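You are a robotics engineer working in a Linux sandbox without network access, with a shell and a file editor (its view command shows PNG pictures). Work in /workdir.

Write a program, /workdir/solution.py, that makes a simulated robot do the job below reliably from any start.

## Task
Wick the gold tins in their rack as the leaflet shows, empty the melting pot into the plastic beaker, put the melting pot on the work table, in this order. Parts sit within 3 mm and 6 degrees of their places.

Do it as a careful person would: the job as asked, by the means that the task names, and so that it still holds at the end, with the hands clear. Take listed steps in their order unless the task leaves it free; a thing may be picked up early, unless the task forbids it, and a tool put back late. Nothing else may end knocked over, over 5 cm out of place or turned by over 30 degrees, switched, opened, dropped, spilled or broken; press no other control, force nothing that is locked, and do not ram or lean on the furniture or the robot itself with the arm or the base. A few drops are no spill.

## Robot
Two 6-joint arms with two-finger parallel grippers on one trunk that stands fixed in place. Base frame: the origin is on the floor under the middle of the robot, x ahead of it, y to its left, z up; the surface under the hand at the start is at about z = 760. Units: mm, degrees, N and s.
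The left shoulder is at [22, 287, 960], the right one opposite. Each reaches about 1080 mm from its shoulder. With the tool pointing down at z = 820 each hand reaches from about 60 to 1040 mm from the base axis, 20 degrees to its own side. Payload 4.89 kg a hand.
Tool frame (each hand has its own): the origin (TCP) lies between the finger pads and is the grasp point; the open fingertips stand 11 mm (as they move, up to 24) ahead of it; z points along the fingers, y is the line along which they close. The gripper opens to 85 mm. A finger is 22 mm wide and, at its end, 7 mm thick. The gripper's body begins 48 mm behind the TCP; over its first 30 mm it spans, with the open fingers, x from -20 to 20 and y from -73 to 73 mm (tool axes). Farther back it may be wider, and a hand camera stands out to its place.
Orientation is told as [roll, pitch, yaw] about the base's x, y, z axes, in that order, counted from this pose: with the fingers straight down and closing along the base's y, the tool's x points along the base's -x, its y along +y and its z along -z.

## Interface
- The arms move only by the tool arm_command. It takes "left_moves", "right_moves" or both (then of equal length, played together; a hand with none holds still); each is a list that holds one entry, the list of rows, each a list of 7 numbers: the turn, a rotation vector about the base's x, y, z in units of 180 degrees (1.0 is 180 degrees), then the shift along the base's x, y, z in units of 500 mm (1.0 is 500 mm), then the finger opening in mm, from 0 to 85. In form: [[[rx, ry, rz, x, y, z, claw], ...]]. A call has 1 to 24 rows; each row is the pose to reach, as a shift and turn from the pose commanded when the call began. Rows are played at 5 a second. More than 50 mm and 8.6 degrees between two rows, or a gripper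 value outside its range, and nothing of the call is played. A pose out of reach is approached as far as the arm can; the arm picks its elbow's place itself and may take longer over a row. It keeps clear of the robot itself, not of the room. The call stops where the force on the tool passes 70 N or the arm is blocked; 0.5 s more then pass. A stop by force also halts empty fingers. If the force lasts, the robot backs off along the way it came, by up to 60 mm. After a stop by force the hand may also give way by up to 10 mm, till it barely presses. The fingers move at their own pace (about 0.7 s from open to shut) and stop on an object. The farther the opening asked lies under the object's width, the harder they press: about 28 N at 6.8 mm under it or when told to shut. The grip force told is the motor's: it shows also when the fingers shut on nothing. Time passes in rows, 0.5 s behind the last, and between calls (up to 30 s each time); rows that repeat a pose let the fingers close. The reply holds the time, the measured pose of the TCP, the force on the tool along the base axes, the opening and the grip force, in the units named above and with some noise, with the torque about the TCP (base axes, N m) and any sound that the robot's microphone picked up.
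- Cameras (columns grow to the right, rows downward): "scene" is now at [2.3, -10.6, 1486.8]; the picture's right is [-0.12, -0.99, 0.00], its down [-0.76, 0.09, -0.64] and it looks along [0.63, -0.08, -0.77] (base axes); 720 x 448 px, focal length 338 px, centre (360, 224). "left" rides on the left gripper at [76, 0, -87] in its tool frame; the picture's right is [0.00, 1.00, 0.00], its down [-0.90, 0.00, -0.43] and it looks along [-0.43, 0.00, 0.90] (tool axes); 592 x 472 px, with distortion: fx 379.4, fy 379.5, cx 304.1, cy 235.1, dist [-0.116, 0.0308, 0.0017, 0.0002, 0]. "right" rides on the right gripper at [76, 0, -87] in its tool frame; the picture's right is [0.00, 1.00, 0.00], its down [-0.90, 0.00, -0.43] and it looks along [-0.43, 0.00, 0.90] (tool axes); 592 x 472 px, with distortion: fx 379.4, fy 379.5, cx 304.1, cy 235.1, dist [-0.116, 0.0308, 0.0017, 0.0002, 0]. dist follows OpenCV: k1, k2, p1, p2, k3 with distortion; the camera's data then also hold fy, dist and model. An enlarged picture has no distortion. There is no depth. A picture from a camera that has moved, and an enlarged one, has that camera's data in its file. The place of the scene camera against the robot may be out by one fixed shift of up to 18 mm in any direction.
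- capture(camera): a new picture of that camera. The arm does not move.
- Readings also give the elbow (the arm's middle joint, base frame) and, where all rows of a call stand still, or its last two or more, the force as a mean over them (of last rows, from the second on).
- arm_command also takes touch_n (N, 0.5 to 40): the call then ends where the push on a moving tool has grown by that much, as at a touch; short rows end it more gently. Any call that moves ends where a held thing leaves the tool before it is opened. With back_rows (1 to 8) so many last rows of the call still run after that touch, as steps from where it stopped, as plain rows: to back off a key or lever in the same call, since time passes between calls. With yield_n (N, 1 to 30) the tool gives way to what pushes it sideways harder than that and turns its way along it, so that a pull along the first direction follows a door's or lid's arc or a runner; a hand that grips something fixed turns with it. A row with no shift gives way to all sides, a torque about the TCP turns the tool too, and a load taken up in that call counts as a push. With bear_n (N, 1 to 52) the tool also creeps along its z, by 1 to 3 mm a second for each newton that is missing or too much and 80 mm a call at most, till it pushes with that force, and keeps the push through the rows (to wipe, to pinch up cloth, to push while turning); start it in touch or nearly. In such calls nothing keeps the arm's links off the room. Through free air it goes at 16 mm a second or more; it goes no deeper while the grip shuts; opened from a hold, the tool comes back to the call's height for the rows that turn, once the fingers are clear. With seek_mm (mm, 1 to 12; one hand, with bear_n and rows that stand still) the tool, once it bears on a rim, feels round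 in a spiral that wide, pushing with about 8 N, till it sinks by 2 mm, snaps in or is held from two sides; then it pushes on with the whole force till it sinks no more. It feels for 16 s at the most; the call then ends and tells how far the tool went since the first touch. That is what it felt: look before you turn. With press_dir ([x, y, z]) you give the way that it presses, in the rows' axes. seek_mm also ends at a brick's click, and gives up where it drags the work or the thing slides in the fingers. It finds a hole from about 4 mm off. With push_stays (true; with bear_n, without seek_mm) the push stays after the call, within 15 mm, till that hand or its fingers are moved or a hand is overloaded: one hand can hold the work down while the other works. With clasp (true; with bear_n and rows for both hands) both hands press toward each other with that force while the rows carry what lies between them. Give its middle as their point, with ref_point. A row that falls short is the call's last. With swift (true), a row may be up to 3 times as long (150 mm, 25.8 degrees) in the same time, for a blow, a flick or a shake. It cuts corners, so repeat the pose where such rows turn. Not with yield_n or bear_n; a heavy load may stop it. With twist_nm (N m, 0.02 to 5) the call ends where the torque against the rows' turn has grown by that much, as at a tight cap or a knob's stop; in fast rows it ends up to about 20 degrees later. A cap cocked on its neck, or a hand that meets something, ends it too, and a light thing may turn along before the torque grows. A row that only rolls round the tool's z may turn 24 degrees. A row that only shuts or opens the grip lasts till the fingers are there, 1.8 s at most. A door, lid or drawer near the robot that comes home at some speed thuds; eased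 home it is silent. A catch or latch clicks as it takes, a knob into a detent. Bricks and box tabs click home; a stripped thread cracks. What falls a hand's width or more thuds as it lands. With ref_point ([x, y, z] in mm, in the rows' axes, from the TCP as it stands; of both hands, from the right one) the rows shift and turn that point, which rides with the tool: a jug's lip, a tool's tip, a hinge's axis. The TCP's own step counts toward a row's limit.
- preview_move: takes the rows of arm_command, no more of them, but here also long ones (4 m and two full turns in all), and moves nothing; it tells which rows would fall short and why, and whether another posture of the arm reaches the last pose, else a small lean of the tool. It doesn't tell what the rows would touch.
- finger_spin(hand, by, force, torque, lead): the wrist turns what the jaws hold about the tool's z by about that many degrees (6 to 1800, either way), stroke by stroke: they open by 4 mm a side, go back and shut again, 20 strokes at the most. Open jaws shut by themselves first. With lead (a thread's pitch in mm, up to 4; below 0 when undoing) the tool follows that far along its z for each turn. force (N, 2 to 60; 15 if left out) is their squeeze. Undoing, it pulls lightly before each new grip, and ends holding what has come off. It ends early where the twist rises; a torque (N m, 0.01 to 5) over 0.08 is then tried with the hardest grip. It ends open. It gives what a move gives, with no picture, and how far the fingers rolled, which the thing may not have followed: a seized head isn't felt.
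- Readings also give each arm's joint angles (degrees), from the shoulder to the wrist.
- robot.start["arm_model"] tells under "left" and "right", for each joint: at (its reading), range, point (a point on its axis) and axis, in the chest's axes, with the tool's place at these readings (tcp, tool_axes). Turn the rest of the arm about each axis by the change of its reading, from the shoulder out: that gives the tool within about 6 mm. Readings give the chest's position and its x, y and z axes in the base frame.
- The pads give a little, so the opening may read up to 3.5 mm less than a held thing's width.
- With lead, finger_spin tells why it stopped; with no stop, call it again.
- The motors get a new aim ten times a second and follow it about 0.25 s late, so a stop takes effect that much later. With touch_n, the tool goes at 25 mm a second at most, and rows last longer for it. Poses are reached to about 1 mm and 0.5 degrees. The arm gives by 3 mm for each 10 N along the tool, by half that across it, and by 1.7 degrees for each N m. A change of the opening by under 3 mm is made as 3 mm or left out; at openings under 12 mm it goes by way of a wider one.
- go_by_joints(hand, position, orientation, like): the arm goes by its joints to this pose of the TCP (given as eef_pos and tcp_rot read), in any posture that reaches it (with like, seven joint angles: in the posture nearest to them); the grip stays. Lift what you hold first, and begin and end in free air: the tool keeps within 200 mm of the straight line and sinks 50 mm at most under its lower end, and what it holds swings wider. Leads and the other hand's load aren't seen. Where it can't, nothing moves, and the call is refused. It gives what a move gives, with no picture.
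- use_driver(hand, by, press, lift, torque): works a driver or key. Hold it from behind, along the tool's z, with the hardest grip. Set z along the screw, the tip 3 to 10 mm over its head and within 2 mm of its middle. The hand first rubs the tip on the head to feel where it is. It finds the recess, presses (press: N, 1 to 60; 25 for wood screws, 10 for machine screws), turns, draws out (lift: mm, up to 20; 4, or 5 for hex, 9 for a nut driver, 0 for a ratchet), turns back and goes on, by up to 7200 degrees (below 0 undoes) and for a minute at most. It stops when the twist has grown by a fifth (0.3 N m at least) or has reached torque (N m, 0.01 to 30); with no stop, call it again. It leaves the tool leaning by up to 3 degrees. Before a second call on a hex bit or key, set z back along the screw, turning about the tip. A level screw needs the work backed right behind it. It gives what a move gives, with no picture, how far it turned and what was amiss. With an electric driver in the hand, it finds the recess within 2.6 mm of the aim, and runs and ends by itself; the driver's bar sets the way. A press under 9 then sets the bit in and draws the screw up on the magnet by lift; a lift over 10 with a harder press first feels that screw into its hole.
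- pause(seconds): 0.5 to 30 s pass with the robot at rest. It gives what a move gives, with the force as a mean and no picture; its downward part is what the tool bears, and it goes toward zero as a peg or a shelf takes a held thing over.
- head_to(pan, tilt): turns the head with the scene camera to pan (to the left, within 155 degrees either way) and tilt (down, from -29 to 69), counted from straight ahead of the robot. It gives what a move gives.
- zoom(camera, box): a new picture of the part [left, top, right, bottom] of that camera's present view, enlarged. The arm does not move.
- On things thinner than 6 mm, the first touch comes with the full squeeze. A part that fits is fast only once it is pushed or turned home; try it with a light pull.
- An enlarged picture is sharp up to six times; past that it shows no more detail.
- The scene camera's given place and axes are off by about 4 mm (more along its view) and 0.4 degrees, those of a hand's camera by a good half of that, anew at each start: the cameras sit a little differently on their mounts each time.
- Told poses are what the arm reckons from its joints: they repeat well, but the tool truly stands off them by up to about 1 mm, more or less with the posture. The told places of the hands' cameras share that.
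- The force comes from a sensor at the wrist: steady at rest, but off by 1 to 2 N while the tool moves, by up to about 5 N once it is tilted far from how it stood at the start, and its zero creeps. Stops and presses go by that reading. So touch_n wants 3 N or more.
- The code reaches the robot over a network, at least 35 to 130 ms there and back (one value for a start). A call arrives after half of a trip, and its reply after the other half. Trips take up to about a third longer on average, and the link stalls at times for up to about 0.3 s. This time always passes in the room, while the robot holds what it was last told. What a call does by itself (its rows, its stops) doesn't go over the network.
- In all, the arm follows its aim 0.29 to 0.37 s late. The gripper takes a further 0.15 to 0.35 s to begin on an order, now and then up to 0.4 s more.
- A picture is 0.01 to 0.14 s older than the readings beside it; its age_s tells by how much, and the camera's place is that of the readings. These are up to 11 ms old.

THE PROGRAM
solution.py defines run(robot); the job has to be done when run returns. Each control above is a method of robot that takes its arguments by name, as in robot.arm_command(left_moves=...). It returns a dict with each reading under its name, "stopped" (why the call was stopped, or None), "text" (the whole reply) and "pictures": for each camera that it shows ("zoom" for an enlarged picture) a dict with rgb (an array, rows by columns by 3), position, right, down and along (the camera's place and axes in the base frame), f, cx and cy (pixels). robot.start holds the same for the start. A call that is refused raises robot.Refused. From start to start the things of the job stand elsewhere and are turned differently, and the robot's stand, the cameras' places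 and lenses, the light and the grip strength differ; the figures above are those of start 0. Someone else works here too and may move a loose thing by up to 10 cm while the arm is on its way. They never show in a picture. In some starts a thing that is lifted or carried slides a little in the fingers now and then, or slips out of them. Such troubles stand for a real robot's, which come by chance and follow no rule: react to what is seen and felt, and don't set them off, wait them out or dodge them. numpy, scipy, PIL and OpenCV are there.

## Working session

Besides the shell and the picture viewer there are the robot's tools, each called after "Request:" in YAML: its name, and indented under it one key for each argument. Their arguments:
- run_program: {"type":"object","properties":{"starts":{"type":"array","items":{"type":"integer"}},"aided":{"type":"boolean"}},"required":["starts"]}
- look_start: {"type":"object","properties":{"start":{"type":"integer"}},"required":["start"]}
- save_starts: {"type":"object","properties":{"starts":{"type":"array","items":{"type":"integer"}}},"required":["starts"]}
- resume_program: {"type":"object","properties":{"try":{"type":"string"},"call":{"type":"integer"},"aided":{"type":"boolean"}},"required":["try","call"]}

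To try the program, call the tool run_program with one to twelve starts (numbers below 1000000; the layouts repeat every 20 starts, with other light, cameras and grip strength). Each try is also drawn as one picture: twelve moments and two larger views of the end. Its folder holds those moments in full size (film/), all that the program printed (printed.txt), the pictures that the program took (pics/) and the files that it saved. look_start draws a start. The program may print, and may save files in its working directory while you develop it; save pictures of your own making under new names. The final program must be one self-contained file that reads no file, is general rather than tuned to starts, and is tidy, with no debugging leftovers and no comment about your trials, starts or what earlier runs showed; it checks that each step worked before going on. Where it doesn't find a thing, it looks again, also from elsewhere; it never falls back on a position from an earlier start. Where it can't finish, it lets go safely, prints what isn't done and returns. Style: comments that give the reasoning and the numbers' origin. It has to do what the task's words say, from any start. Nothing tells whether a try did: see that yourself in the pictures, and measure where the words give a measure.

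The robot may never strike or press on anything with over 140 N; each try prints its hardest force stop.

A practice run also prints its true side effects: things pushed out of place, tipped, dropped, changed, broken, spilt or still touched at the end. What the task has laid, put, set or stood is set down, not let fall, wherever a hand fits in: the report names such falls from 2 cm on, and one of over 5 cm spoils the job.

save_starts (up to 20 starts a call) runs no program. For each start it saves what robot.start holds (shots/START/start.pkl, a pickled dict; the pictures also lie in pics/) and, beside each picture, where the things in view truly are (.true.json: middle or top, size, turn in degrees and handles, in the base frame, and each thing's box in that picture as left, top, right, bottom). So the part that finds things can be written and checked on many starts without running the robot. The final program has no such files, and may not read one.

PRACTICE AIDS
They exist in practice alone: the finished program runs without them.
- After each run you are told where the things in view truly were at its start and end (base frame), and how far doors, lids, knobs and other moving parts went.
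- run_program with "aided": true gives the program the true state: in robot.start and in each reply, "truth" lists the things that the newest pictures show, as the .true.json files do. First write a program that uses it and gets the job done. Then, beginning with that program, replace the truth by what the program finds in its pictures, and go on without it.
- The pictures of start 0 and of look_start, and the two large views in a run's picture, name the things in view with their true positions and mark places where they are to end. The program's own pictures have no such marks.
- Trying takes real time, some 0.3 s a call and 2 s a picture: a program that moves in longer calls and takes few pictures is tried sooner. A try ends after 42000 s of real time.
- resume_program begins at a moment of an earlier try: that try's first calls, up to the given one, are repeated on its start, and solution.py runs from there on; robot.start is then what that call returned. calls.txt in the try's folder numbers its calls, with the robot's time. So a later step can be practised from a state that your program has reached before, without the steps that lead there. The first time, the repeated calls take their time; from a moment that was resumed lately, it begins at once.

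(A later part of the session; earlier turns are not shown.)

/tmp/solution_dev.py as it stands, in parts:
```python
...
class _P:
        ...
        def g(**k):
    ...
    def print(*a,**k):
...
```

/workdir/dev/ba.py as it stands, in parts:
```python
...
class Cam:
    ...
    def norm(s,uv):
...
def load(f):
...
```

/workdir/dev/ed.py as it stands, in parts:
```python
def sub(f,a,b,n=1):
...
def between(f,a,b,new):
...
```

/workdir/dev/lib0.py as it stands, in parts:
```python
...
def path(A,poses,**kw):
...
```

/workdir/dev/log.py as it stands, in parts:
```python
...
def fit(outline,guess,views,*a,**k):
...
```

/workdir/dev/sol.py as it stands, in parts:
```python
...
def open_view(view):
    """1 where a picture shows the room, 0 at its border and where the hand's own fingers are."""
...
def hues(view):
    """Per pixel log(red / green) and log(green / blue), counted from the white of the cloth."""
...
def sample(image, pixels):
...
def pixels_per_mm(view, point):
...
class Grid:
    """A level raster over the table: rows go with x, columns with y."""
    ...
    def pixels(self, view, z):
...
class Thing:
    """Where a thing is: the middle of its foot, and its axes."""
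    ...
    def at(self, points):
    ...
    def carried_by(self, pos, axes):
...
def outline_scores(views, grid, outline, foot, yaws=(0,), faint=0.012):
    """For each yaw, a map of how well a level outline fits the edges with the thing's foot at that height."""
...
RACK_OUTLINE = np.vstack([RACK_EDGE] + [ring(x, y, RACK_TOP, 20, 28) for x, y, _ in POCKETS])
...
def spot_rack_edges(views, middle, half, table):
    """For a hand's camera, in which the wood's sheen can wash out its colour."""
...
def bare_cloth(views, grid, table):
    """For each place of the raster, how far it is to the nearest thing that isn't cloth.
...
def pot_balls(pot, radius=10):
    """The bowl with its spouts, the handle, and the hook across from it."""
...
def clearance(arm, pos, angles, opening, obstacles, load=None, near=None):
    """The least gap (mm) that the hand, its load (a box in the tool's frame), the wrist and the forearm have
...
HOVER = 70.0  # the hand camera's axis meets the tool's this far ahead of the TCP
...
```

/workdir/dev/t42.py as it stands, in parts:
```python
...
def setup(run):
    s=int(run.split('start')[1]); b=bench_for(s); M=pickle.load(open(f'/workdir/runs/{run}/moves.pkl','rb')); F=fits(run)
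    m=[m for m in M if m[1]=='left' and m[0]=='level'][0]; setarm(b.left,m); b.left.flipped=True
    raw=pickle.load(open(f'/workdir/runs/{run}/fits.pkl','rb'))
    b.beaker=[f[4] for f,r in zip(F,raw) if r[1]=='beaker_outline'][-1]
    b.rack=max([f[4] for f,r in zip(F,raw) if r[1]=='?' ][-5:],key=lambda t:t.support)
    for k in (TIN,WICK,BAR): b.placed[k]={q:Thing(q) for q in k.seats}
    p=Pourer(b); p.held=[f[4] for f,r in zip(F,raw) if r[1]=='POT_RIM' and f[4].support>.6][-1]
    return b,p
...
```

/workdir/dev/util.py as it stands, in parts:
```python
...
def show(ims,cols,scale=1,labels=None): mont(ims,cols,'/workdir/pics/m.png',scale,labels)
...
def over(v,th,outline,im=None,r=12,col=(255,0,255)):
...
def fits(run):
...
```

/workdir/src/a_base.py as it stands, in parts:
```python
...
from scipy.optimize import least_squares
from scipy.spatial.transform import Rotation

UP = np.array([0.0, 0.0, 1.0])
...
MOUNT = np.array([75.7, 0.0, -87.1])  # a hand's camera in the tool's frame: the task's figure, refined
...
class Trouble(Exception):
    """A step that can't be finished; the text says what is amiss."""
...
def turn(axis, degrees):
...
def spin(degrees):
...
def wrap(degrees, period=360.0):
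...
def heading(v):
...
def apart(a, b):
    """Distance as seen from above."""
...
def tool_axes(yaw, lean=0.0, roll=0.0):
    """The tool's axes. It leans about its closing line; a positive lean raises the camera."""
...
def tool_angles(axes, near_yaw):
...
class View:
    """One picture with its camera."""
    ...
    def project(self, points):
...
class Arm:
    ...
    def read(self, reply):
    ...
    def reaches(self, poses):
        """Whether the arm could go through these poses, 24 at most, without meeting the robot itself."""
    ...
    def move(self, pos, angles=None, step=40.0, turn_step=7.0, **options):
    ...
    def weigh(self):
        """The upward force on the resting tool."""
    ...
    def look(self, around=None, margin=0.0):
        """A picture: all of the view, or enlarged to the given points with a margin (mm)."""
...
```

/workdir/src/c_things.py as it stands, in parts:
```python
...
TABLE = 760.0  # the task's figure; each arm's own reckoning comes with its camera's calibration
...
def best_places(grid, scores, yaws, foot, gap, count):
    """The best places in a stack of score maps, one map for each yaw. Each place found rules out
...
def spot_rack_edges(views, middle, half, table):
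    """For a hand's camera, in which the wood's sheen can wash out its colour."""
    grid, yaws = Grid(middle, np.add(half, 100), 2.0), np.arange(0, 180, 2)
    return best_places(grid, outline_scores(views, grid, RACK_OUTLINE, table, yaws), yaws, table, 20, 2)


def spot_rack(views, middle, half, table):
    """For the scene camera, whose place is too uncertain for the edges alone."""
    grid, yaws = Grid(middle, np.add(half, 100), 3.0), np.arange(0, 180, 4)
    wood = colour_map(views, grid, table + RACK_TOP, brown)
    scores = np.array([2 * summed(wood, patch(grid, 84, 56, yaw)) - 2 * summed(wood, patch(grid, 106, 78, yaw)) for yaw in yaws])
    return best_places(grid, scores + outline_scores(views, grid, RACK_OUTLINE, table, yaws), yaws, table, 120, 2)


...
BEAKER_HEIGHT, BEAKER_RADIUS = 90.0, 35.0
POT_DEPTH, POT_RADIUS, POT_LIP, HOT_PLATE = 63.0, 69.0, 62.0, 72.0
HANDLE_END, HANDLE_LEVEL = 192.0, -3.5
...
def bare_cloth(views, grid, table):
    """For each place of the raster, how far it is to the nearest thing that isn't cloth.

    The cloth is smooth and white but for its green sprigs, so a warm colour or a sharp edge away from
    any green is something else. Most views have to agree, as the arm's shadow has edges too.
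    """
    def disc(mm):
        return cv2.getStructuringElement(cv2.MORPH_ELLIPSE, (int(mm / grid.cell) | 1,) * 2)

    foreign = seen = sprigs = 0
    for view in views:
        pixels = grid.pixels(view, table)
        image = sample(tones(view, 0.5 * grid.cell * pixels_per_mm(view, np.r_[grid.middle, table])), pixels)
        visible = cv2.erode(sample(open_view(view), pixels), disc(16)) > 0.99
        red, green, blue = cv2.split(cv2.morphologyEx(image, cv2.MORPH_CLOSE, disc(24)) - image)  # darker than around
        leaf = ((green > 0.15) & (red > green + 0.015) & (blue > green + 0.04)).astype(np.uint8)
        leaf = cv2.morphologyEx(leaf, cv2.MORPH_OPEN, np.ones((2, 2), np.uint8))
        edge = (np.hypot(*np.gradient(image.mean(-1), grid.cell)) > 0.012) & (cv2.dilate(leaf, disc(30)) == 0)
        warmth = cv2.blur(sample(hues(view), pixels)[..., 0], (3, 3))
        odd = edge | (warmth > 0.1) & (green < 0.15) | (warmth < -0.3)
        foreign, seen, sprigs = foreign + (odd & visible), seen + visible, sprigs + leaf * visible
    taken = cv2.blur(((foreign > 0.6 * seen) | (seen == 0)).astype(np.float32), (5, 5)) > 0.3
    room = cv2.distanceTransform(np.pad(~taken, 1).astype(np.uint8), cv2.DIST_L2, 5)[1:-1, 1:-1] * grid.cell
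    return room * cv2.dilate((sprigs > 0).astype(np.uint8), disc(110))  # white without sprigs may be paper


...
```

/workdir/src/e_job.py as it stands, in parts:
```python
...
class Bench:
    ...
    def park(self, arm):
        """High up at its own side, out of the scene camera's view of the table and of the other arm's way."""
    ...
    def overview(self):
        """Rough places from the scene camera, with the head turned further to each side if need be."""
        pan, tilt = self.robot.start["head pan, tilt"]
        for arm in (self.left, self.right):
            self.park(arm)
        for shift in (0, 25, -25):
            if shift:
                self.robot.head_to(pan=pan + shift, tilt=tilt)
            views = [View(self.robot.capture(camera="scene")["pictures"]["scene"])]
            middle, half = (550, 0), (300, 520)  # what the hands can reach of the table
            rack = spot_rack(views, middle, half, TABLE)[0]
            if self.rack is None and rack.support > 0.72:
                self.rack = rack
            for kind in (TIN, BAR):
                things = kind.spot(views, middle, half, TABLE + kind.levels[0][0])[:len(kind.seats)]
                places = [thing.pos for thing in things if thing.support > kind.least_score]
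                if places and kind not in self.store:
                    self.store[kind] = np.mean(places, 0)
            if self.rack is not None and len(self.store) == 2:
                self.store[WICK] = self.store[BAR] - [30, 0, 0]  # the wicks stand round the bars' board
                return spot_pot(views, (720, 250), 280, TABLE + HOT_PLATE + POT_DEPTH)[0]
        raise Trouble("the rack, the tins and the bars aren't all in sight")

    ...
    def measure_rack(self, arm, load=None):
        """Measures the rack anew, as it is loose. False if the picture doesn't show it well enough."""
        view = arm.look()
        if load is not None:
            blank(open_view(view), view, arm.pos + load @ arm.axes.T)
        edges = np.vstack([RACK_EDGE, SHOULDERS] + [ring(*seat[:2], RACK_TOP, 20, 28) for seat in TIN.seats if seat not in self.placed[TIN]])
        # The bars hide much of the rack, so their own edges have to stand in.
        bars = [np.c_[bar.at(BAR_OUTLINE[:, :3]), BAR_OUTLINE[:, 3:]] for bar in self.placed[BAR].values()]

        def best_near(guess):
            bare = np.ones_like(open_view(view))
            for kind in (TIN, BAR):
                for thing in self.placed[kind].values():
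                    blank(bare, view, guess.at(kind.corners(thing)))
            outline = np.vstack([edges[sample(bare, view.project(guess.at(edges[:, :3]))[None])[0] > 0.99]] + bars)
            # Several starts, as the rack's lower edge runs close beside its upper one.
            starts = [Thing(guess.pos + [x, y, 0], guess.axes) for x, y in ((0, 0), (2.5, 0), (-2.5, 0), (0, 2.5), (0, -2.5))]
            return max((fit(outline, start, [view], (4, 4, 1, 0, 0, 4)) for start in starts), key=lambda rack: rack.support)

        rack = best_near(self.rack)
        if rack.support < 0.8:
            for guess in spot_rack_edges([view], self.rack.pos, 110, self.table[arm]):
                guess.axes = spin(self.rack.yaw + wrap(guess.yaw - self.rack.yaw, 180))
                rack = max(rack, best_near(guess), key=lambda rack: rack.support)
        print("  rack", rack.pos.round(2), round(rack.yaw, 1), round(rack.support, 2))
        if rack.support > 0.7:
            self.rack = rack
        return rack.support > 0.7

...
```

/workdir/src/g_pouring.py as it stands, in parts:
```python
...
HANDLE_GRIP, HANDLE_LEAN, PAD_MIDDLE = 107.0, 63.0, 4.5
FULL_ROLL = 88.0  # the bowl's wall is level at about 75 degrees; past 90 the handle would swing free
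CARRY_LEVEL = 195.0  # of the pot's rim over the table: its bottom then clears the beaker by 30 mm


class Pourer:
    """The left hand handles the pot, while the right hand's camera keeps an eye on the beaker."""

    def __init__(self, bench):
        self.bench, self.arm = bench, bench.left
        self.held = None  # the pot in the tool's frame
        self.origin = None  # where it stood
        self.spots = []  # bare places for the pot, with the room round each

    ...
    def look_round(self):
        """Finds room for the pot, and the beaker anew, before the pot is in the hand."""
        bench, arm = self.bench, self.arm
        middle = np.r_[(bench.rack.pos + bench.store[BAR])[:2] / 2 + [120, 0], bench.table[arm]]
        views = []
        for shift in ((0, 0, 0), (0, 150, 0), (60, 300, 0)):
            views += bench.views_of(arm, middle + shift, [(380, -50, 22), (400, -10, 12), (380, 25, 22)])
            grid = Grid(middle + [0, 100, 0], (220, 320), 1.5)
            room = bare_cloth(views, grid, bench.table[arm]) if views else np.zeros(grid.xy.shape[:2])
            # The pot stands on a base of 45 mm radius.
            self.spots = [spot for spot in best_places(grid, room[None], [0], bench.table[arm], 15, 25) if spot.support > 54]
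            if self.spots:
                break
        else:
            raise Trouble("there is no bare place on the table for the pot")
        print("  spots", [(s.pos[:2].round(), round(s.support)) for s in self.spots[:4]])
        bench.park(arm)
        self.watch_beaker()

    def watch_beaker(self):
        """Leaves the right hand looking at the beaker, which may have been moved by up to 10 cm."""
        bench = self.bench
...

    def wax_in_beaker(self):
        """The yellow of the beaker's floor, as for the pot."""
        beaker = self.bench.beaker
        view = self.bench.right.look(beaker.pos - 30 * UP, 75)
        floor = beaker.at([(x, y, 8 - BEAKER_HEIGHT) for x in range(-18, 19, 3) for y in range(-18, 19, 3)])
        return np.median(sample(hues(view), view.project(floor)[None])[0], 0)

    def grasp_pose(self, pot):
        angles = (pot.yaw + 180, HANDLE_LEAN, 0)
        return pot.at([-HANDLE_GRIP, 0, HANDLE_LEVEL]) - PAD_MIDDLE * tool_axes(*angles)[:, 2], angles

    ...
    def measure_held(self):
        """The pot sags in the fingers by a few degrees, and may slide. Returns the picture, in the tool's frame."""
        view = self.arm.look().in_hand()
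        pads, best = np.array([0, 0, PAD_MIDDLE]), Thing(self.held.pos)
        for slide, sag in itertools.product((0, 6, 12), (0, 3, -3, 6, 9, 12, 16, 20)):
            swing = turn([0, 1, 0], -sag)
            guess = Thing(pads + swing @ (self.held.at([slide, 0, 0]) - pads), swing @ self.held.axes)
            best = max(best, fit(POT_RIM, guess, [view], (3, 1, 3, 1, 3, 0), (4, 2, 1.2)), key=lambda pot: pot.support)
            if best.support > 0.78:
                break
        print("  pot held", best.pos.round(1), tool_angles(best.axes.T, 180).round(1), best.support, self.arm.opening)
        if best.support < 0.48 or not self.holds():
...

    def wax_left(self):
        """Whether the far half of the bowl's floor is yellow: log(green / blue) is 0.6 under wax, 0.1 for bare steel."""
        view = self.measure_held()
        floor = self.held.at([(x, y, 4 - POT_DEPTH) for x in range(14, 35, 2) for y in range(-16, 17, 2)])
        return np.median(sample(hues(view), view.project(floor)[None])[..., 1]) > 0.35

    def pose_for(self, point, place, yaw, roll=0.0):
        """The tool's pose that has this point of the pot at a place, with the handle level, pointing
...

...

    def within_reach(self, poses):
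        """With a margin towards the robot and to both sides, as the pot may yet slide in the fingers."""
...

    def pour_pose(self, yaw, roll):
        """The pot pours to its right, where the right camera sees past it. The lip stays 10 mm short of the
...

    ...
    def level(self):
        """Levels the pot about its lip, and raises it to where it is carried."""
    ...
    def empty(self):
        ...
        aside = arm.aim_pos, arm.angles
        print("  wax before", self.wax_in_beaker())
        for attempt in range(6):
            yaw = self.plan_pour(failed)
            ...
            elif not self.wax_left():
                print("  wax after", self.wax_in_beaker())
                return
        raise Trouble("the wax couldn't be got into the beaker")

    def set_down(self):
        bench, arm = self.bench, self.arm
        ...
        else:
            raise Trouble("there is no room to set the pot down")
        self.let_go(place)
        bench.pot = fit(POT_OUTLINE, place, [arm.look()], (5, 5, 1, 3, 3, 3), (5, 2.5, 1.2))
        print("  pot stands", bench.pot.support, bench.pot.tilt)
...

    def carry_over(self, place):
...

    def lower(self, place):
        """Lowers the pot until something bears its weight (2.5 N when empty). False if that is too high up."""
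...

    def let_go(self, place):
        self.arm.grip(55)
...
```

```bash
cd /workdir/dev && cat > t43.py <<'EOF'
import pickle,glob,numpy as np
for f in sorted(glob.glob('/workdir/runs/0[23][07]_start1??/fits.pkl')):
    raw=pickle.load(open(f,'rb')); R=[r[4] for r in raw if r[1]=='?']
    P=np.array([r['pos'] for r in R]); S=np.array([r['support'] for r in R]); c=np.median(P[S>.8],0)
    far=np.linalg.norm(P-c,axis=1)>8
    import re
    T=[float(l.split()[-1]) for l in open(f.replace('fits.pkl','dev.txt')) if re.match(r'\s+call \d+\s+rack ',l)]
    print(f.split('/')[-2],len(R),far.sum(),np.sort(S[far])[::-1][:3].round(2),'true low',np.sort(T)[:5])
EOF
python3 t43.py; sed -i "s/b.rack=max(\[f\[4\] for f,r in zip(F,raw) if r\[1\]=='?' \]\[-5:\]/b.rack=max([f[4] for f,r in zip(F,raw) if r[1]=='?' ][-60:]/" t42.py; python3 t42.py
```

```text
027_start101 185 13 [0.42 0.42 0.32] true low [0.73 0.81 0.82 0.83 0.85]
027_start102 265 57 [0.45 0.42 0.42] true low [0.69 0.71 0.73 0.74 0.74]
027_start103 190 15 [0.49 0.48 0.47] true low [0.75 0.83 0.83 0.83 0.84]
027_start105 185 15 [0.75 0.73 0.72] true low [0.77 0.81 0.83 0.85 0.85]
027_start106 250 41 [0.47 0.46 0.44] true low [0.68 0.7  0.72 0.72 0.74]
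027_start108 205 16 [0.35 0.34 0.32] true low [0.75 0.78 0.83 0.85 0.86]
027_start110 195 10 [0.5  0.49 0.47] true low [0.78 0.84 0.85 0.85 0.87]
027_start111 240 40 [0.52 0.52 0.51] true low [0.71 0.76 0.76 0.77 0.77]
027_start112 405 103 [0.44 0.43 0.42] true low [0.64 0.66 0.67 0.68 0.69]
027_start114 185 10 [0.39 0.39 0.37] true low [0.74 0.78 0.82 0.83 0.83]
027_start115 195 15 [0.46 0.34 0.33] true low [0.76 0.82 0.86 0.86 0.86]
027_start117 195 20 [0.49 0.37 0.36] true low [0.76 0.8  0.81 0.81 0.83]
030_start101 185 13 [0.42 0.42 0.32] true low [0.75 0.82 0.89 0.9  0.9 ]
030_start103 185 15 [0.46 0.46 0.45] true low [0.76 0.83 0.83 0.85 0.85]
030_start105 205 25 [0.73 0.72 0.7 ] true low [0.76 0.77 0.78 0.83 0.83]
030_start106 250 35 [0.45 0.45 0.44] true low [0.68 0.69 0.73 0.73 0.73]
030_start108 195 13 [0.42 0.4  0.39] true low [0.79 0.81 0.82 0.87 0.88]
030_start112 285 67 [0.66 0.66 0.66] true low [0.67 0.68 0.71 0.73 0.74]
030_start114 180 5 [0.39 0.38 0.37] true low [0.75 0.82 0.82 0.85 0.85]
030_start117 190 15 [0.49 0.48 0.35] true low [0.77 0.82 0.83 0.84 0.85]
[ 439.57 -134.28  759.49] 7.219253040713042 [605.59  28.53 855.43]
(602, -224)
(-90, [66.0, -10.0, -14.0, -25.0], [18, 58, 0, 64, -22, -29, -51])
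(-80, [68.0, -10.0, -10.0, -19.0], [20, 50, 0, 79, -2, -37, -34])
(-70, [76.0, -10.0, -8.0, -5.0], [23, 44, 0, 90, 12, -48, -22])
(-60, [89.0, -2.0, -2.0, -5.0], [28, 40, 0, 96, 20, -61, -13])
(-50, [100.0, 1.0, -1.0, -4.0], [35, 39, 0, 98, 23, -76, -6])
(-40, [100.0, 4.0, -3.0, -4.0], [41, 39, 0, 97, 23, -91, 0])
(-30, [100.0, 3.0, -2.0, -4.0], [48, 42, 0, 92, 20, -106, 7])
(-20, [100.0, -3.0, -3.0, -4.0], [53, 46, 0, 84, 13, -120, 14])
(-10, [100.0, 2.0, -3.0, -4.0], [57, 53, 0, 71, 2, -133, 23])
(0, [100.0, 5.0, 1.0, -4.0], [60, 62, 0, 54, -15, -143, 35])
(10, [-inf, -inf, -inf, -inf], None)
(20, [-inf, -inf, -inf, -inf], None)
(30, [-inf, -inf, -inf, -inf], None)
(40, [-inf, -inf, -inf, -inf], None)
(50, [-inf, -inf, -inf, -inf], None)
(60, [-inf, -inf, -inf, -inf], None)
(617, -222)
[(-90, -30.0), (-80, -22.0), (-70, -10.0), (-60, -4.0), (-50, -3.0), (-40, -4.0), (-30, -4.0), (-20, -4.0), (-10, -4.0), (0, -4.0), (10, -inf), (20, -inf), (30, -inf), (40, -inf), (50, -inf), (60, -inf)]
(587, -230)
[(-90, -20.0), (-80, -11.0), (-70, -4.0), (-60, -5.0), (-50, -3.0), (-40, -4.0), (-30, -6.0), (-20, -3.0), (-10, -3.0), (0, -2.0), (10, -inf), (20, -inf), (30, -inf), (40, -inf), (50, -inf), (60, -inf)]
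(632, -219)
[(-90, -36.0), (-80, -23.0), (-70, -10.0), (-60, -10.0), (-50, -3.0), (-40, -4.0), (-30, -4.0), (-20, -4.0), (-10, -4.0), (0, -4.0), (10, -inf), (20, -inf), (30, -inf), (40, -inf), (50, -inf), (60, -inf)]
```

```bash
cd /workdir/dev; cat > t44.py <<'EOF'
from util import *
import json,os
raw=pickle.load(open('/workdir/runs/030_start105/fits.pkl','rb'))
for i,r in enumerate(raw):
    if r[1]=='?' and np.linalg.norm(r[4]['pos'][:2]-[404,29])>8 and r[4]['support']>.55: print(i,r[3]['pos'].round(),r[4]['pos'].round(1),round(heading(r[4]['axes'][:,0])),round(r[4]['support'],2))
def jview(f):
    p=json.load(open(f[:-4]+'.json')); p['rgb']=cv2.imread(f)[...,::-1].copy(); v=View(p)
    arm_axes=np.array([[0,-.9,-.43],[1,0,0],[0,-.43,.9]]); u,_,vt=np.linalg.svd(arm_axes); v.tool=v.axes@(u@vt).T; v.tcp=v.eye-v.tool@MOUNT; v.opening=85; return v
ims=[]
for run,last,mid in (('030_start103',281,(560,-120)),('030_start106',310,(570,-230)),('030_start108',316,(570,-180)),('030_start112',281,(520,-125))):
    fs=[f for f in sorted(glob.glob(f'/workdir/runs/{run}/pics/*_left.png')) if last-8<int(os.path.basename(f)[:3])<=last]
    vs=[jview(f) for f in fs]; g=Grid(np.array(mid)+[0,100],(220,320),1.5)
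    room=bare_cloth(vs,g,760.)
    tot=0;w=0
    for v in vs:
        px=g.pixels(v,760.); m=sample(open_view(v),px)[...,None]; tot=tot+m*sample(v.rgb,px); w=w+m
    im=(tot/np.maximum(w,1e-3)).clip(0,255).astype(np.uint8)
    im[cv2.Canny((room>0).astype(np.uint8)*255,50,100)>0]=(255,0,0); im[cv2.Canny((room>46).astype(np.uint8)*255,50,100)>0]=(0,0,255); im[room>54]=(0,200,0)
    ims.append(im[::-1,::-1].copy()); print(run,len(vs),room.max())
show(ims,2,1.6)
EOF
python3 t44.py
```

```text
206 [222.  96. 760.] [220.8  95.7 760.8] 90 0.72
208 [220.  96. 760.] [221.   94.5 762. ] 90 0.7
209 [222.  99. 760.] [220.7  96.  760.5] 90 0.73
210 [222.  94. 760.] [220.3  91.8 758.6] 90 0.64Traceback (most recent call last):
  File "/workdir/dev/t44.py", line 13, in <module>
    room=bare_cloth(vs,g,760.)
  File "/workdir/dev/sol.py", line 976, in bare_cloth
    taken = cv2.blur(((foreign > 0.6 * seen) | (seen == 0)).astype(np.float32), (5, 5)) > 0.3
                     ^^^^^^^^^^^^^^^^^^^^^^^^^^^^^^^^^^^^^^^^^^^^^
AttributeError: 'bool' object has no attribute 'astype'
```

View /workdir/pics/m.png

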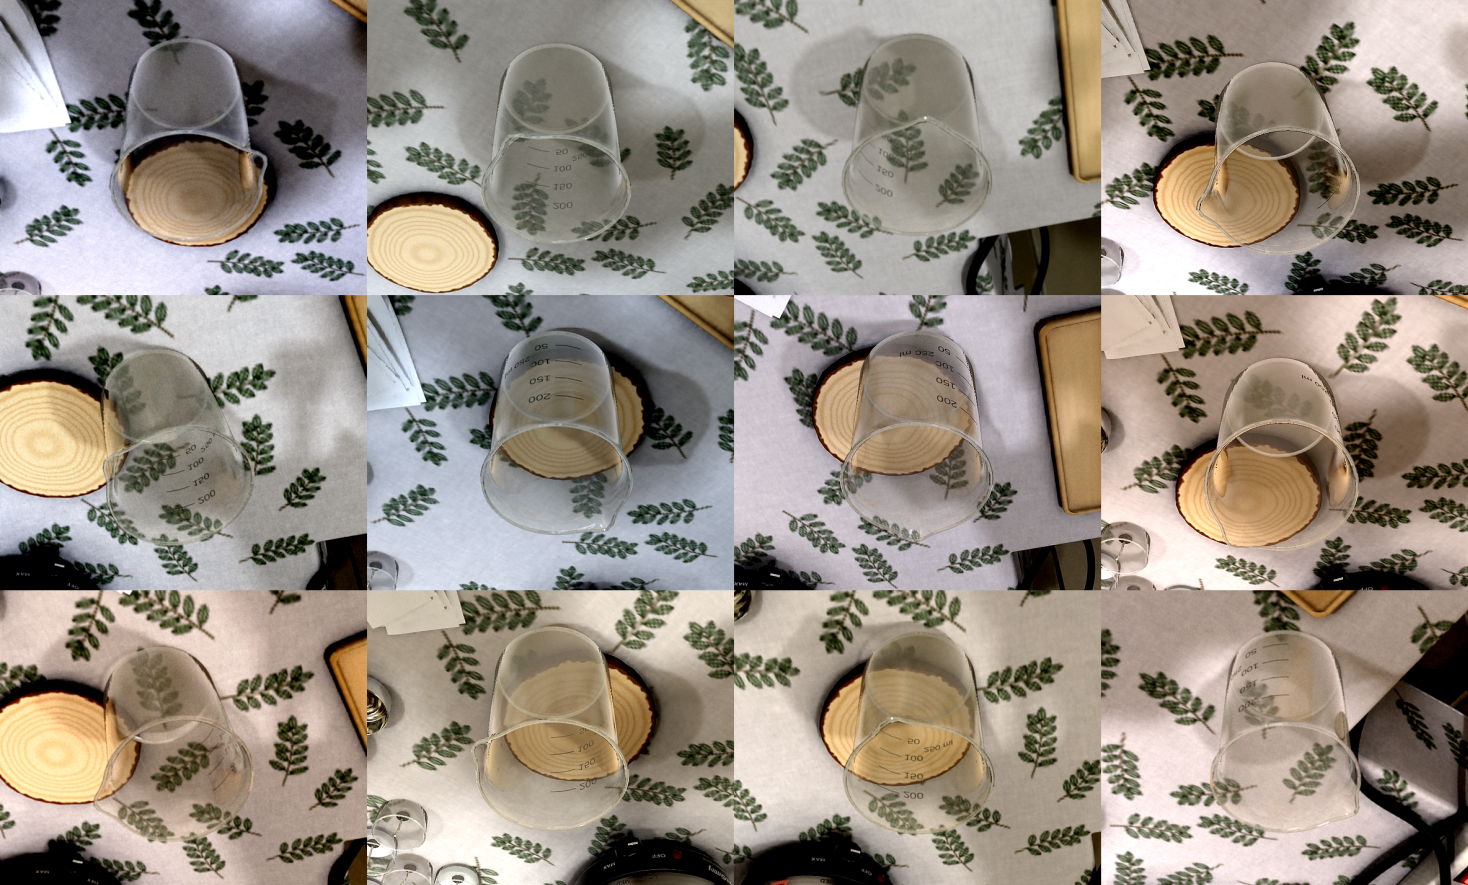

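```bash
cd /workdir/dev && python3 - <<'EOF'
s=open('t44.py').read()
s=s.replace("""fs=[f for f in sorted(glob.glob(f'/workdir/runs/{run}/pics/*_left.png')) if last-8<int(os.path.basename(f)[:3])<=last]""",
"""al=sorted(glob.glob(f'/workdir/runs/{run}/pics/*.png')); k=max(i for i,f in enumerate(al) if f.endswith('_right.png')); fs=[f for f in al[k+1:k+5] if f.endswith('_left.png')]""")
s=s.replace("show(ims,2,1.6)","""F=fits('030_start105'); v=F[209][2][0]; ims=[cv2.resize(i,(592,408)) for i in ims]+[over(v,F[209][4],RACK_OUTLINE)[:408]]
show(ims,2,1)""")
open('t44.py','w').write(s)
EOF
python3 t44.py
```

```text
206 [222.  96. 760.] [220.8  95.7 760.8] 90 0.72
208 [220.  96. 760.] [221.   94.5 762. ] 90 0.7
209 [222.  99. 760.] [220.7  96.  760.5] 90 0.73
210 [222.  94. 760.] [220.3  91.8 758.6] 90 0.64
030_start103 3 55.79535
030_start106 2 67.43024
030_start108 3 61.481384
030_start112 3 59.63954
```

View /workdir/pics/m.png

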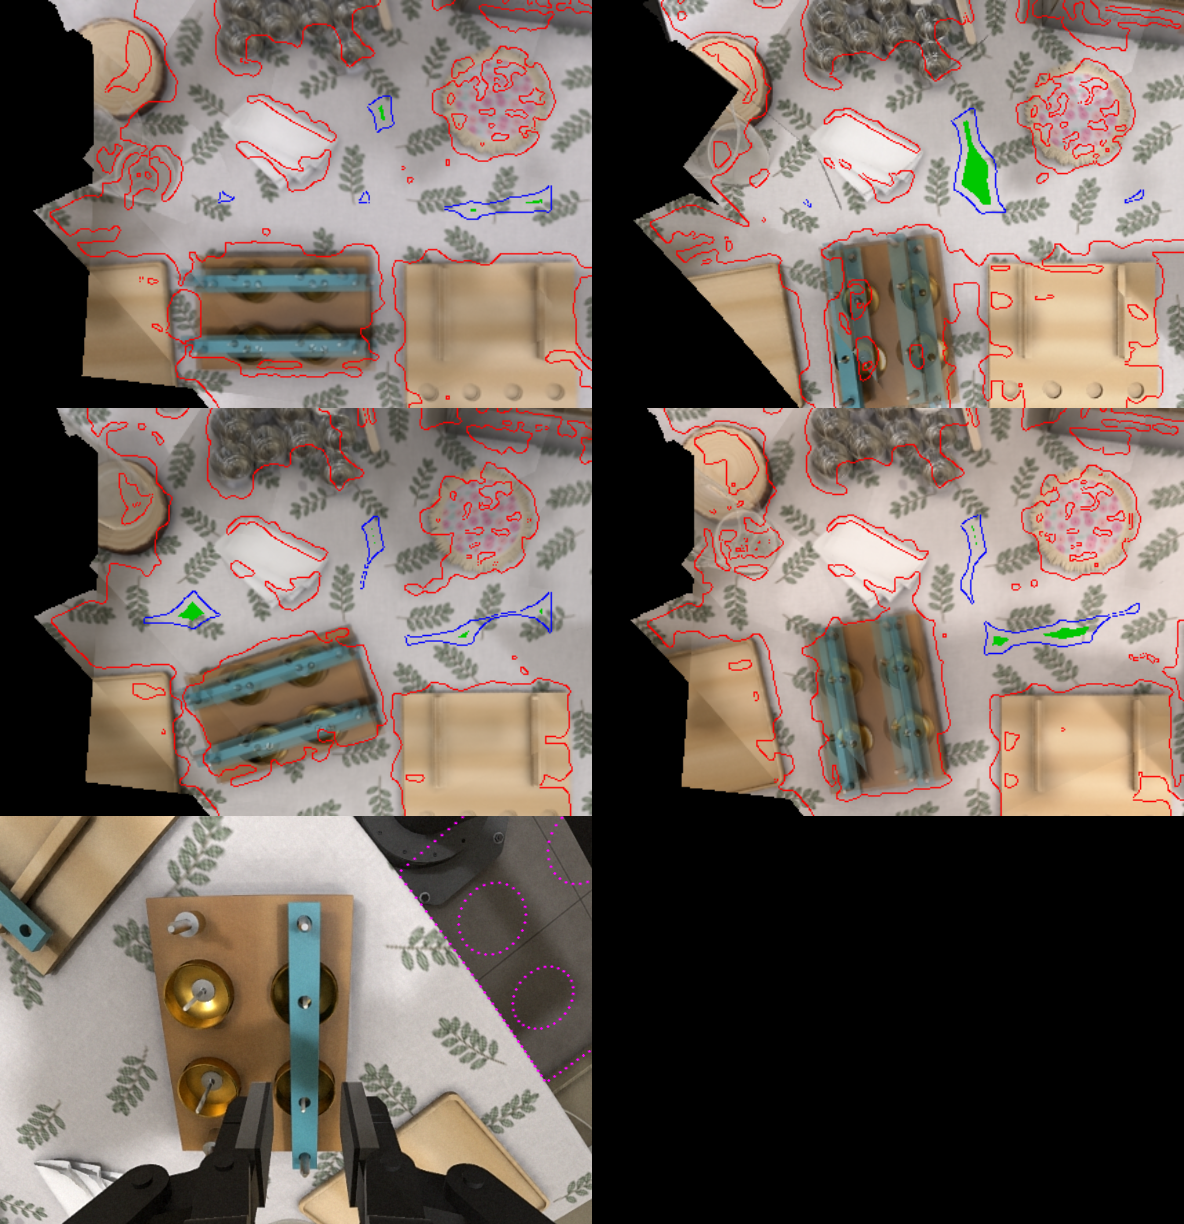

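```bash
cd /workdir/dev && cat > t45.py <<'EOF'
from util import *
rng=np.random.default_rng(0)
for run in ('030_start105','030_start112','030_start106','030_start117'):
    F=fits(run); raw=pickle.load(open(f'/workdir/runs/{run}/fits.pkl','rb'))
    R=[f for f,r in zip(F,raw) if r[1]=='?']; true=max(R,key=lambda f:f[4].support)[4]
    seen=[]; out=[]
    for f in R:
        v=f[2][0]; key=tuple(v.eye.round(1))
        if key in seen: continue
        seen.append(key)
        G=spot_rack_edges([v],true.pos+spin(rng.uniform(0,360))@[70,0,0],110,true.pos[2])
        out.append('/'.join(('*' if apart(g.pos,true.pos)<5 and abs(wrap(g.yaw-true.yaw,180))<4 else '')+'%d'%(100*g.support) for g in G))
    print(run,*out)
EOF
python3 t45.py
```

```text
030_start105 *90/44 *65/47 *86/40 *69/43 *82/42 *69/51 *79/49 *74/45 *84/48 *77/45 *79/41 *68/41 *60/37 *78/42 *82/47 *77/44 *79/42 *75/41 *76/44 *58/34 *65/42 *59/42 *65/35 *63/44 *61/42 *56/34 *55/37 *50/40 *54/27 *56/31 *52/38 *51/35 *46/35
030_start112 *86/43 *71/47 *82/51 *65/40 *77/43 *72/45 *78/41 *63/43 *73/34 *81/49 *81/46 *73/44 *65/43 *82/49 *80/48 *74/36 *73/42 *71/42 *77/44 *61/37 *68/42 *60/42 *65/37 *61/39 *62/42 *57/36 *56/48 *50/37 *54/38 *55/34 *54/36 *54/37 53/37
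030_start106 *85/55 *64/33 *84/36 *78/48 *81/44 *72/48 *81/44 *57/36 *77/45 *71/42 *78/46 *82/52 *82/48 *84/51 *78/49 *72/42 *64/39 *75/44 *77/39 *71/46 *71/39 *74/46 *59/39 *65/42 *55/41 *64/42 *60/37 *60/38 *54/32 *57/39 *48/44 *53/45 *54/36 *52/39 *51/34 *50/37
030_start117 *88/47 *72/46 *82/42 *71/34 *80/35 *73/39 *85/43 *83/42 *64/47 *80/49 *86/52 *81/45 *80/38 *74/39 *77/48 *82/42 *78/40 *81/45 *78/42 *75/40 *73/41 *64/32 *59/41 *68/44 *67/42 *71/39 *61/37 *61/33 *50/35 *54/33 *51/30 *60/34 50/35 *56/33
```

```bash
cd /workdir/dev && python3 - <<'EOF'
from ed import *
E='../src/e_job.py'; G='../src/g_pouring.py'; C='../src/c_things.py'
sub(C,"return best_places(grid, outline_scores(views, grid, RACK_OUTLINE, table, yaws), yaws, table, 20, 2)","return best_places(grid, outline_scores(views, grid, RACK_OUTLINE, table, yaws), yaws, table, 20, 1)[0]")
sub(C,"return best_places(grid, scores + outline_scores(views, grid, RACK_OUTLINE, table, yaws), yaws, table, 120, 2)","return best_places(grid, scores + outline_scores(views, grid, RACK_OUTLINE, table, yaws), yaws, table, 120, 1)[0]")
sub(E,"spot_rack(views, middle, half, TABLE)[0]","spot_rack(views, middle, half, TABLE)")
between(E,'''            for guess in spot_rack_edges(''','''        print("  rack"''','''            guess = spot_rack_edges([view], self.rack.pos, 110, self.table[arm])
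            guess.axes = spin(self.rack.yaw + wrap(guess.yaw - self.rack.yaw, 180))
            if apart(guess.pos, self.rack.pos) < 130:  # nobody moves it further
                rack = max(rack, best_near(guess), key=lambda rack: rack.support)
''')
sub(C,'''    room = cv2.distanceTransform(''','''    labels = ndimage.label(taken)[0]
    taken &= np.bincount(labels.ravel())[labels] * grid.cell ** 2 > 80  # smaller specks are the sprigs' stems
    room = cv2.distanceTransform(''')
sub(C,"POT_DEPTH, POT_RADIUS, POT_LIP, HOT_PLATE = 63.0, 69.0, 62.0, 72.0","POT_DEPTH, POT_RADIUS, POT_LIP, POT_FOOT, HOT_PLATE = 63.0, 69.0, 62.0, 42.0, 72.0")
sub(G,'''CARRY_LEVEL =''','''DIP = 18.0  # a hand this much steeper clears the rack's pins, while the pot's hook stays 30 mm over the table
CARRY_LEVEL =''')
sub(G,'''        self.spots = []  # bare''','''        self.dry = None  # how yellow the empty beaker looks
        self.spots = []  # bare''')
between(G,'''            # The pot stands on a base''','''            if self.spots:''','''            spots = best_places(grid, room[None], [0], bench.table[arm], 15, 25)
            self.spots = [spot for spot in spots if spot.support > POT_FOOT + 8]
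''')
sub(G,'''        self.watch_beaker()

    def watch_beaker''','''        self.watch_beaker()
        self.dry = self.beaker_yellow()

    def watch_beaker''')
between(G,'''    def wax_in_beaker(''','''    def grasp_pose(''','''    def beaker_yellow(self):
        beaker = self.bench.beaker
        return yellow(self.bench.right.look(beaker.pos - 30 * UP, 75), beaker.at([0, 0, 8 - BEAKER_HEIGHT]), 18)

''')
sub(G,'''        pads, best = np.array([0, 0, PAD_MIDDLE]), Thing(self.held.pos)
''','''        best = Thing(self.held.pos)
''')
sub(G,'''            swing = turn([0, 1, 0], -sag)
            guess = Thing(pads + swing @ (self.held.at([slide, 0, 0]) - pads), swing @ self.held.axes)
''','''            guess = swung(Thing(self.held.at([slide, 0, 0]), self.held.axes), -sag)
''')
between(G,'''    def wax_left(''','''    def pose_for(''','''    def wax_left(self):
        """The far half of the bowl's floor is in view. Its yellow is 0.6 under wax, 0.1 for bare steel."""
        view = self.measure_held()
        return yellow(view, self.held.at([24, 0, 4 - POT_DEPTH]), 12) > 0.35

''')
sub(G,'''class Pourer:''','''def swung(pot, degrees):
    """The held pot, in the tool's frame, with its bowl swung up about the pads."""
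    pads, swing = np.array([0, 0, PAD_MIDDLE]), turn([0, 1, 0], degrees)
    return Thing(pads + swing @ (pot.pos - pads), swing @ pot.axes)


def yellow(view, point, half):
    """log(green / blue) within half mm of a point in a picture."""
    steps = np.linspace(-half, half, 13) * pixels_per_mm(view, point)
    return float(np.median(sample(hues(view), view.project(point) + np.dstack(np.meshgrid(steps, steps)))[..., 1]))


class Pourer:''')
sub(G,'''        print("  wax before", self.wax_in_beaker())
''','')
sub(G,'''                print("  wax after", self.wax_in_beaker())
                return
''','''                rise = self.beaker_yellow() - self.dry  # about 0.14, seen through the beaker's wall
                print("  wax rise", rise, self.dry)
                if rise < 0.04:
                    raise Trouble("the melting pot is empty, but no wax shows in the beaker")
                return
''')
between(G,'''    def within_reach(''','''    def pour_pose(''','''    def within_reach(self, poses, margin=20.0):
        """With a margin towards the robot and to both sides, as the pot may yet slide in the fingers."""
        return all(self.arm.reaches([(pos + margin * np.array(way), angles) for pos, angles in poses])
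                   for way in ((0, 0, 0), (-1, -0.7, 0), (-1, 0.7, 0)))

''')
between(G,'''    def set_down(''','''        self.let_go(place)
        bench.pot = fit(''','''    def landing_pose(self, place, dip, lift, flat):
        """The tool's pose with the far edge of the pot's foot this high over its place. With the hand dipped,
        that edge lands first; as the hand sinks on, the pot swings in the pads until it stands flat."""
        angles = (place.yaw + 180, tool_angles(self.held.axes.T, 180)[1] - dip, 0)
        edge = [POT_FOOT, 0, -POT_DEPTH]
        return place.at(edge) + lift * UP - tool_axes(*angles) @ swung(self.held, dip * flat).at(edge), angles

    def landings(self):
        """Places for the pot, each with the hand's dip and its way down and up again; the roomiest first."""
        obstacles, plans = self.bench.obstacles(), []
        nearest = KDTree(obstacles[:, :3])
        for spot, yaw in itertools.product(self.spots, np.arange(-80, 61, 10)):
            place = Thing(spot.pos + POT_DEPTH * UP, spin(yaw))
            distances, which = nearest.query(pot_balls(place)[:, :3])
            pot_gap = (distances - obstacles[which, 3]).min()
            for dip in (0, DIP) if pot_gap > 6 else ():
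                way = [self.landing_pose(place, dip, lift, lift < 0) for lift in (130, 90, 50, 10, -4)]
                gap = min(pot_gap, clearance(self.arm, *way[-1], 55, obstacles))
                if gap > 4 and clearance(self.arm, *way[0], 55, obstacles) > 4:
                    way += [(way[-1][0] + lift * UP, way[-1][1]) for lift in (HOVER / 2, HOVER)]
                    plans.append((1.5 * min(gap, 18) + min(spot.support, 68) - 0.05 * abs(yaw) - 0.3 * dip, place, dip, way))
        print("  plans", len(plans), [(round(p[0]), p[1].pos[:2].round().tolist(), round(p[1].yaw), p[2]) for p in sorted(plans, key=lambda plan: -plan[0])[:3]])
        return [plan[1:] for plan in sorted(plans, key=lambda plan: -plan[0])]

    def set_down(self):
        bench, arm, taken = self.bench, self.arm, []
        bench.park(bench.right)
        for margin, (place, dip, way) in itertools.product((20.0, 0.0), self.landings()):
            if all(apart(place.pos, other.pos) > 25 for other in taken) and self.within_reach(way, margin):
                with contextlib.suppress(NoWay):
                    print("  set plan", margin, place.pos, place.yaw, dip)
                    self.carry_over(place)
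                    self.measure_held()
                    if self.lower(place, dip):
                        break
                    taken.append(place)
                    self.level()
        else:
            raise Trouble("there is no room to set the pot down")
''')
between(G,'''    def lower(''','''    def let_go(''','''    def lower(self, place, dip=0.0):
        """Lowers the pot until something bears its weight (2.5 N when empty). False if that is too high up."""
        arm = self.arm
        if arm.move(*self.landing_pose(place, dip, 14, False), step=10.0, turn_step=2.5, touch_n=8.0):
            return False
        borne = arm.weigh() + 1.5
        if arm.move(*self.landing_pose(place, dip, 6, False), step=1.5, touch_n=3.0) or arm.weigh() > borne:
            return False
        for lift in (0, -3, -6, -9):
            pos, angles = self.landing_pose(place, dip, lift, True)
            touched = arm.move(pos, angles, step=1.5, touch_n=7.0)
            w = arm.weigh()
            print("  lower", lift, bool(touched), round(w - borne + 1.5, 1), arm.pos, arm.force)
            if touched or w > borne:
                break
        return arm.pos[2] < pos[2] + 4

''')
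sub('../src/a_base.py',"from scipy.spatial.transform","from scipy.spatial import KDTree\nfrom scipy.spatial.transform")
EOF
cd .. && ./build.sh dev/log.py && cd dev && cat > t46.py <<'EOF'
from t42 import *
import time
for run,spots in (('030_start106',[(602,-224,68),(617,-222,64),(587,-230,63)]),('030_start103',[(656,-115,55),(563,-282,55),(590,-135,60)]),('030_start112',[(498,-215,59),(489,-144,59)])):
    b,p=setup(run); p.spots=[Thing([x,y,760],None,r) for x,y,r in spots]; t0=time.time()
    L=p.landings(); print(time.time()-t0,[(l[0].pos[:2].round().tolist(),round(l[0].yaw),l[1]) for l in L[:8]])
pl=L[0][0]
for lift,flat in((0,False),(0,True)):
    pos,ang=p.landing_pose(pl,18,lift,flat); w=swung(p.held,18*flat).carried_by(pos,tool_axes(*ang)); print(pos,ang,w.pos,w.tilt,w.axes[:,0],pl.pos)
# the yellow of the pot floor, old against new
for run in('030_start105','030_start106','030_start112','030_start117'):
    F=fits(run); raw=pickle.load(open(f'/workdir/runs/{run}/fits.pkl','rb'))
    print(run,[round(yellow(f[2][0],f[4].at([24,0,4-POT_DEPTH]),12),2) for f,r in zip(F,raw) if r[1]=='POT_RIM' and f[4].support>.7])
EOF
python3 t46.py
```

```text
  plans 0 []
0.5598657131195068 []
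  plans 22 [(82, [563.0, -282.0], -10, 0), (81, [563.0, -282.0], -20, 0), (80, [563.0, -282.0], -30, 0)]
0.7089836597442627 [([563.0, -282.0], -10, 0), ([563.0, -282.0], -20, 0), ([563.0, -282.0], -30, 0), ([656.0, -115.0], 10, 18.0), ([563.0, -282.0], -20, 18.0), ([656.0, -115.0], -30, 18.0), ([563.0, -282.0], -30, 18.0), ([656.0, -115.0], -40, 18.0)]
  plans 16 [(86, [498.0, -215.0], 0, 0), (86, [498.0, -215.0], -10, 0), (86, [489.0, -144.0], 10, 0)]
0.404052734375 [([498.0, -215.0], 0, 0), ([498.0, -215.0], -10, 0), ([489.0, -144.0], 10, 0), ([498.0, -215.0], -20, 0), ([489.0, -144.0], 0, 0), ([498.0, -215.0], 0, 18.0), ([489.0, -144.0], 0, 18.0), ([498.0, -215.0], -10, 18.0)]
[ 413.69 -214.74  864.2 ] (180.0, np.float64(49.691321117713855), 0) [ 519.52 -214.84  832.9 ] 18.000028497682234 [ 0.95 -0.   -0.31] [ 498. -215.  823.]
[ 388.4  -214.74  821.27] (180.0, np.float64(49.691321117713855), 0) [ 498.   -214.84  823.  ] 0.03257386372311326 [ 1. -0.  0.] [ 498. -215.  823.]
030_start105 [0.61, 0.48, 0.15, 0.12]
030_start106 [0.6, 0.57, 0.09]
030_start112 [0.58, 0.58, 0.06, 0.1]
030_start117 [0.64, 0.07, 0.07]
```

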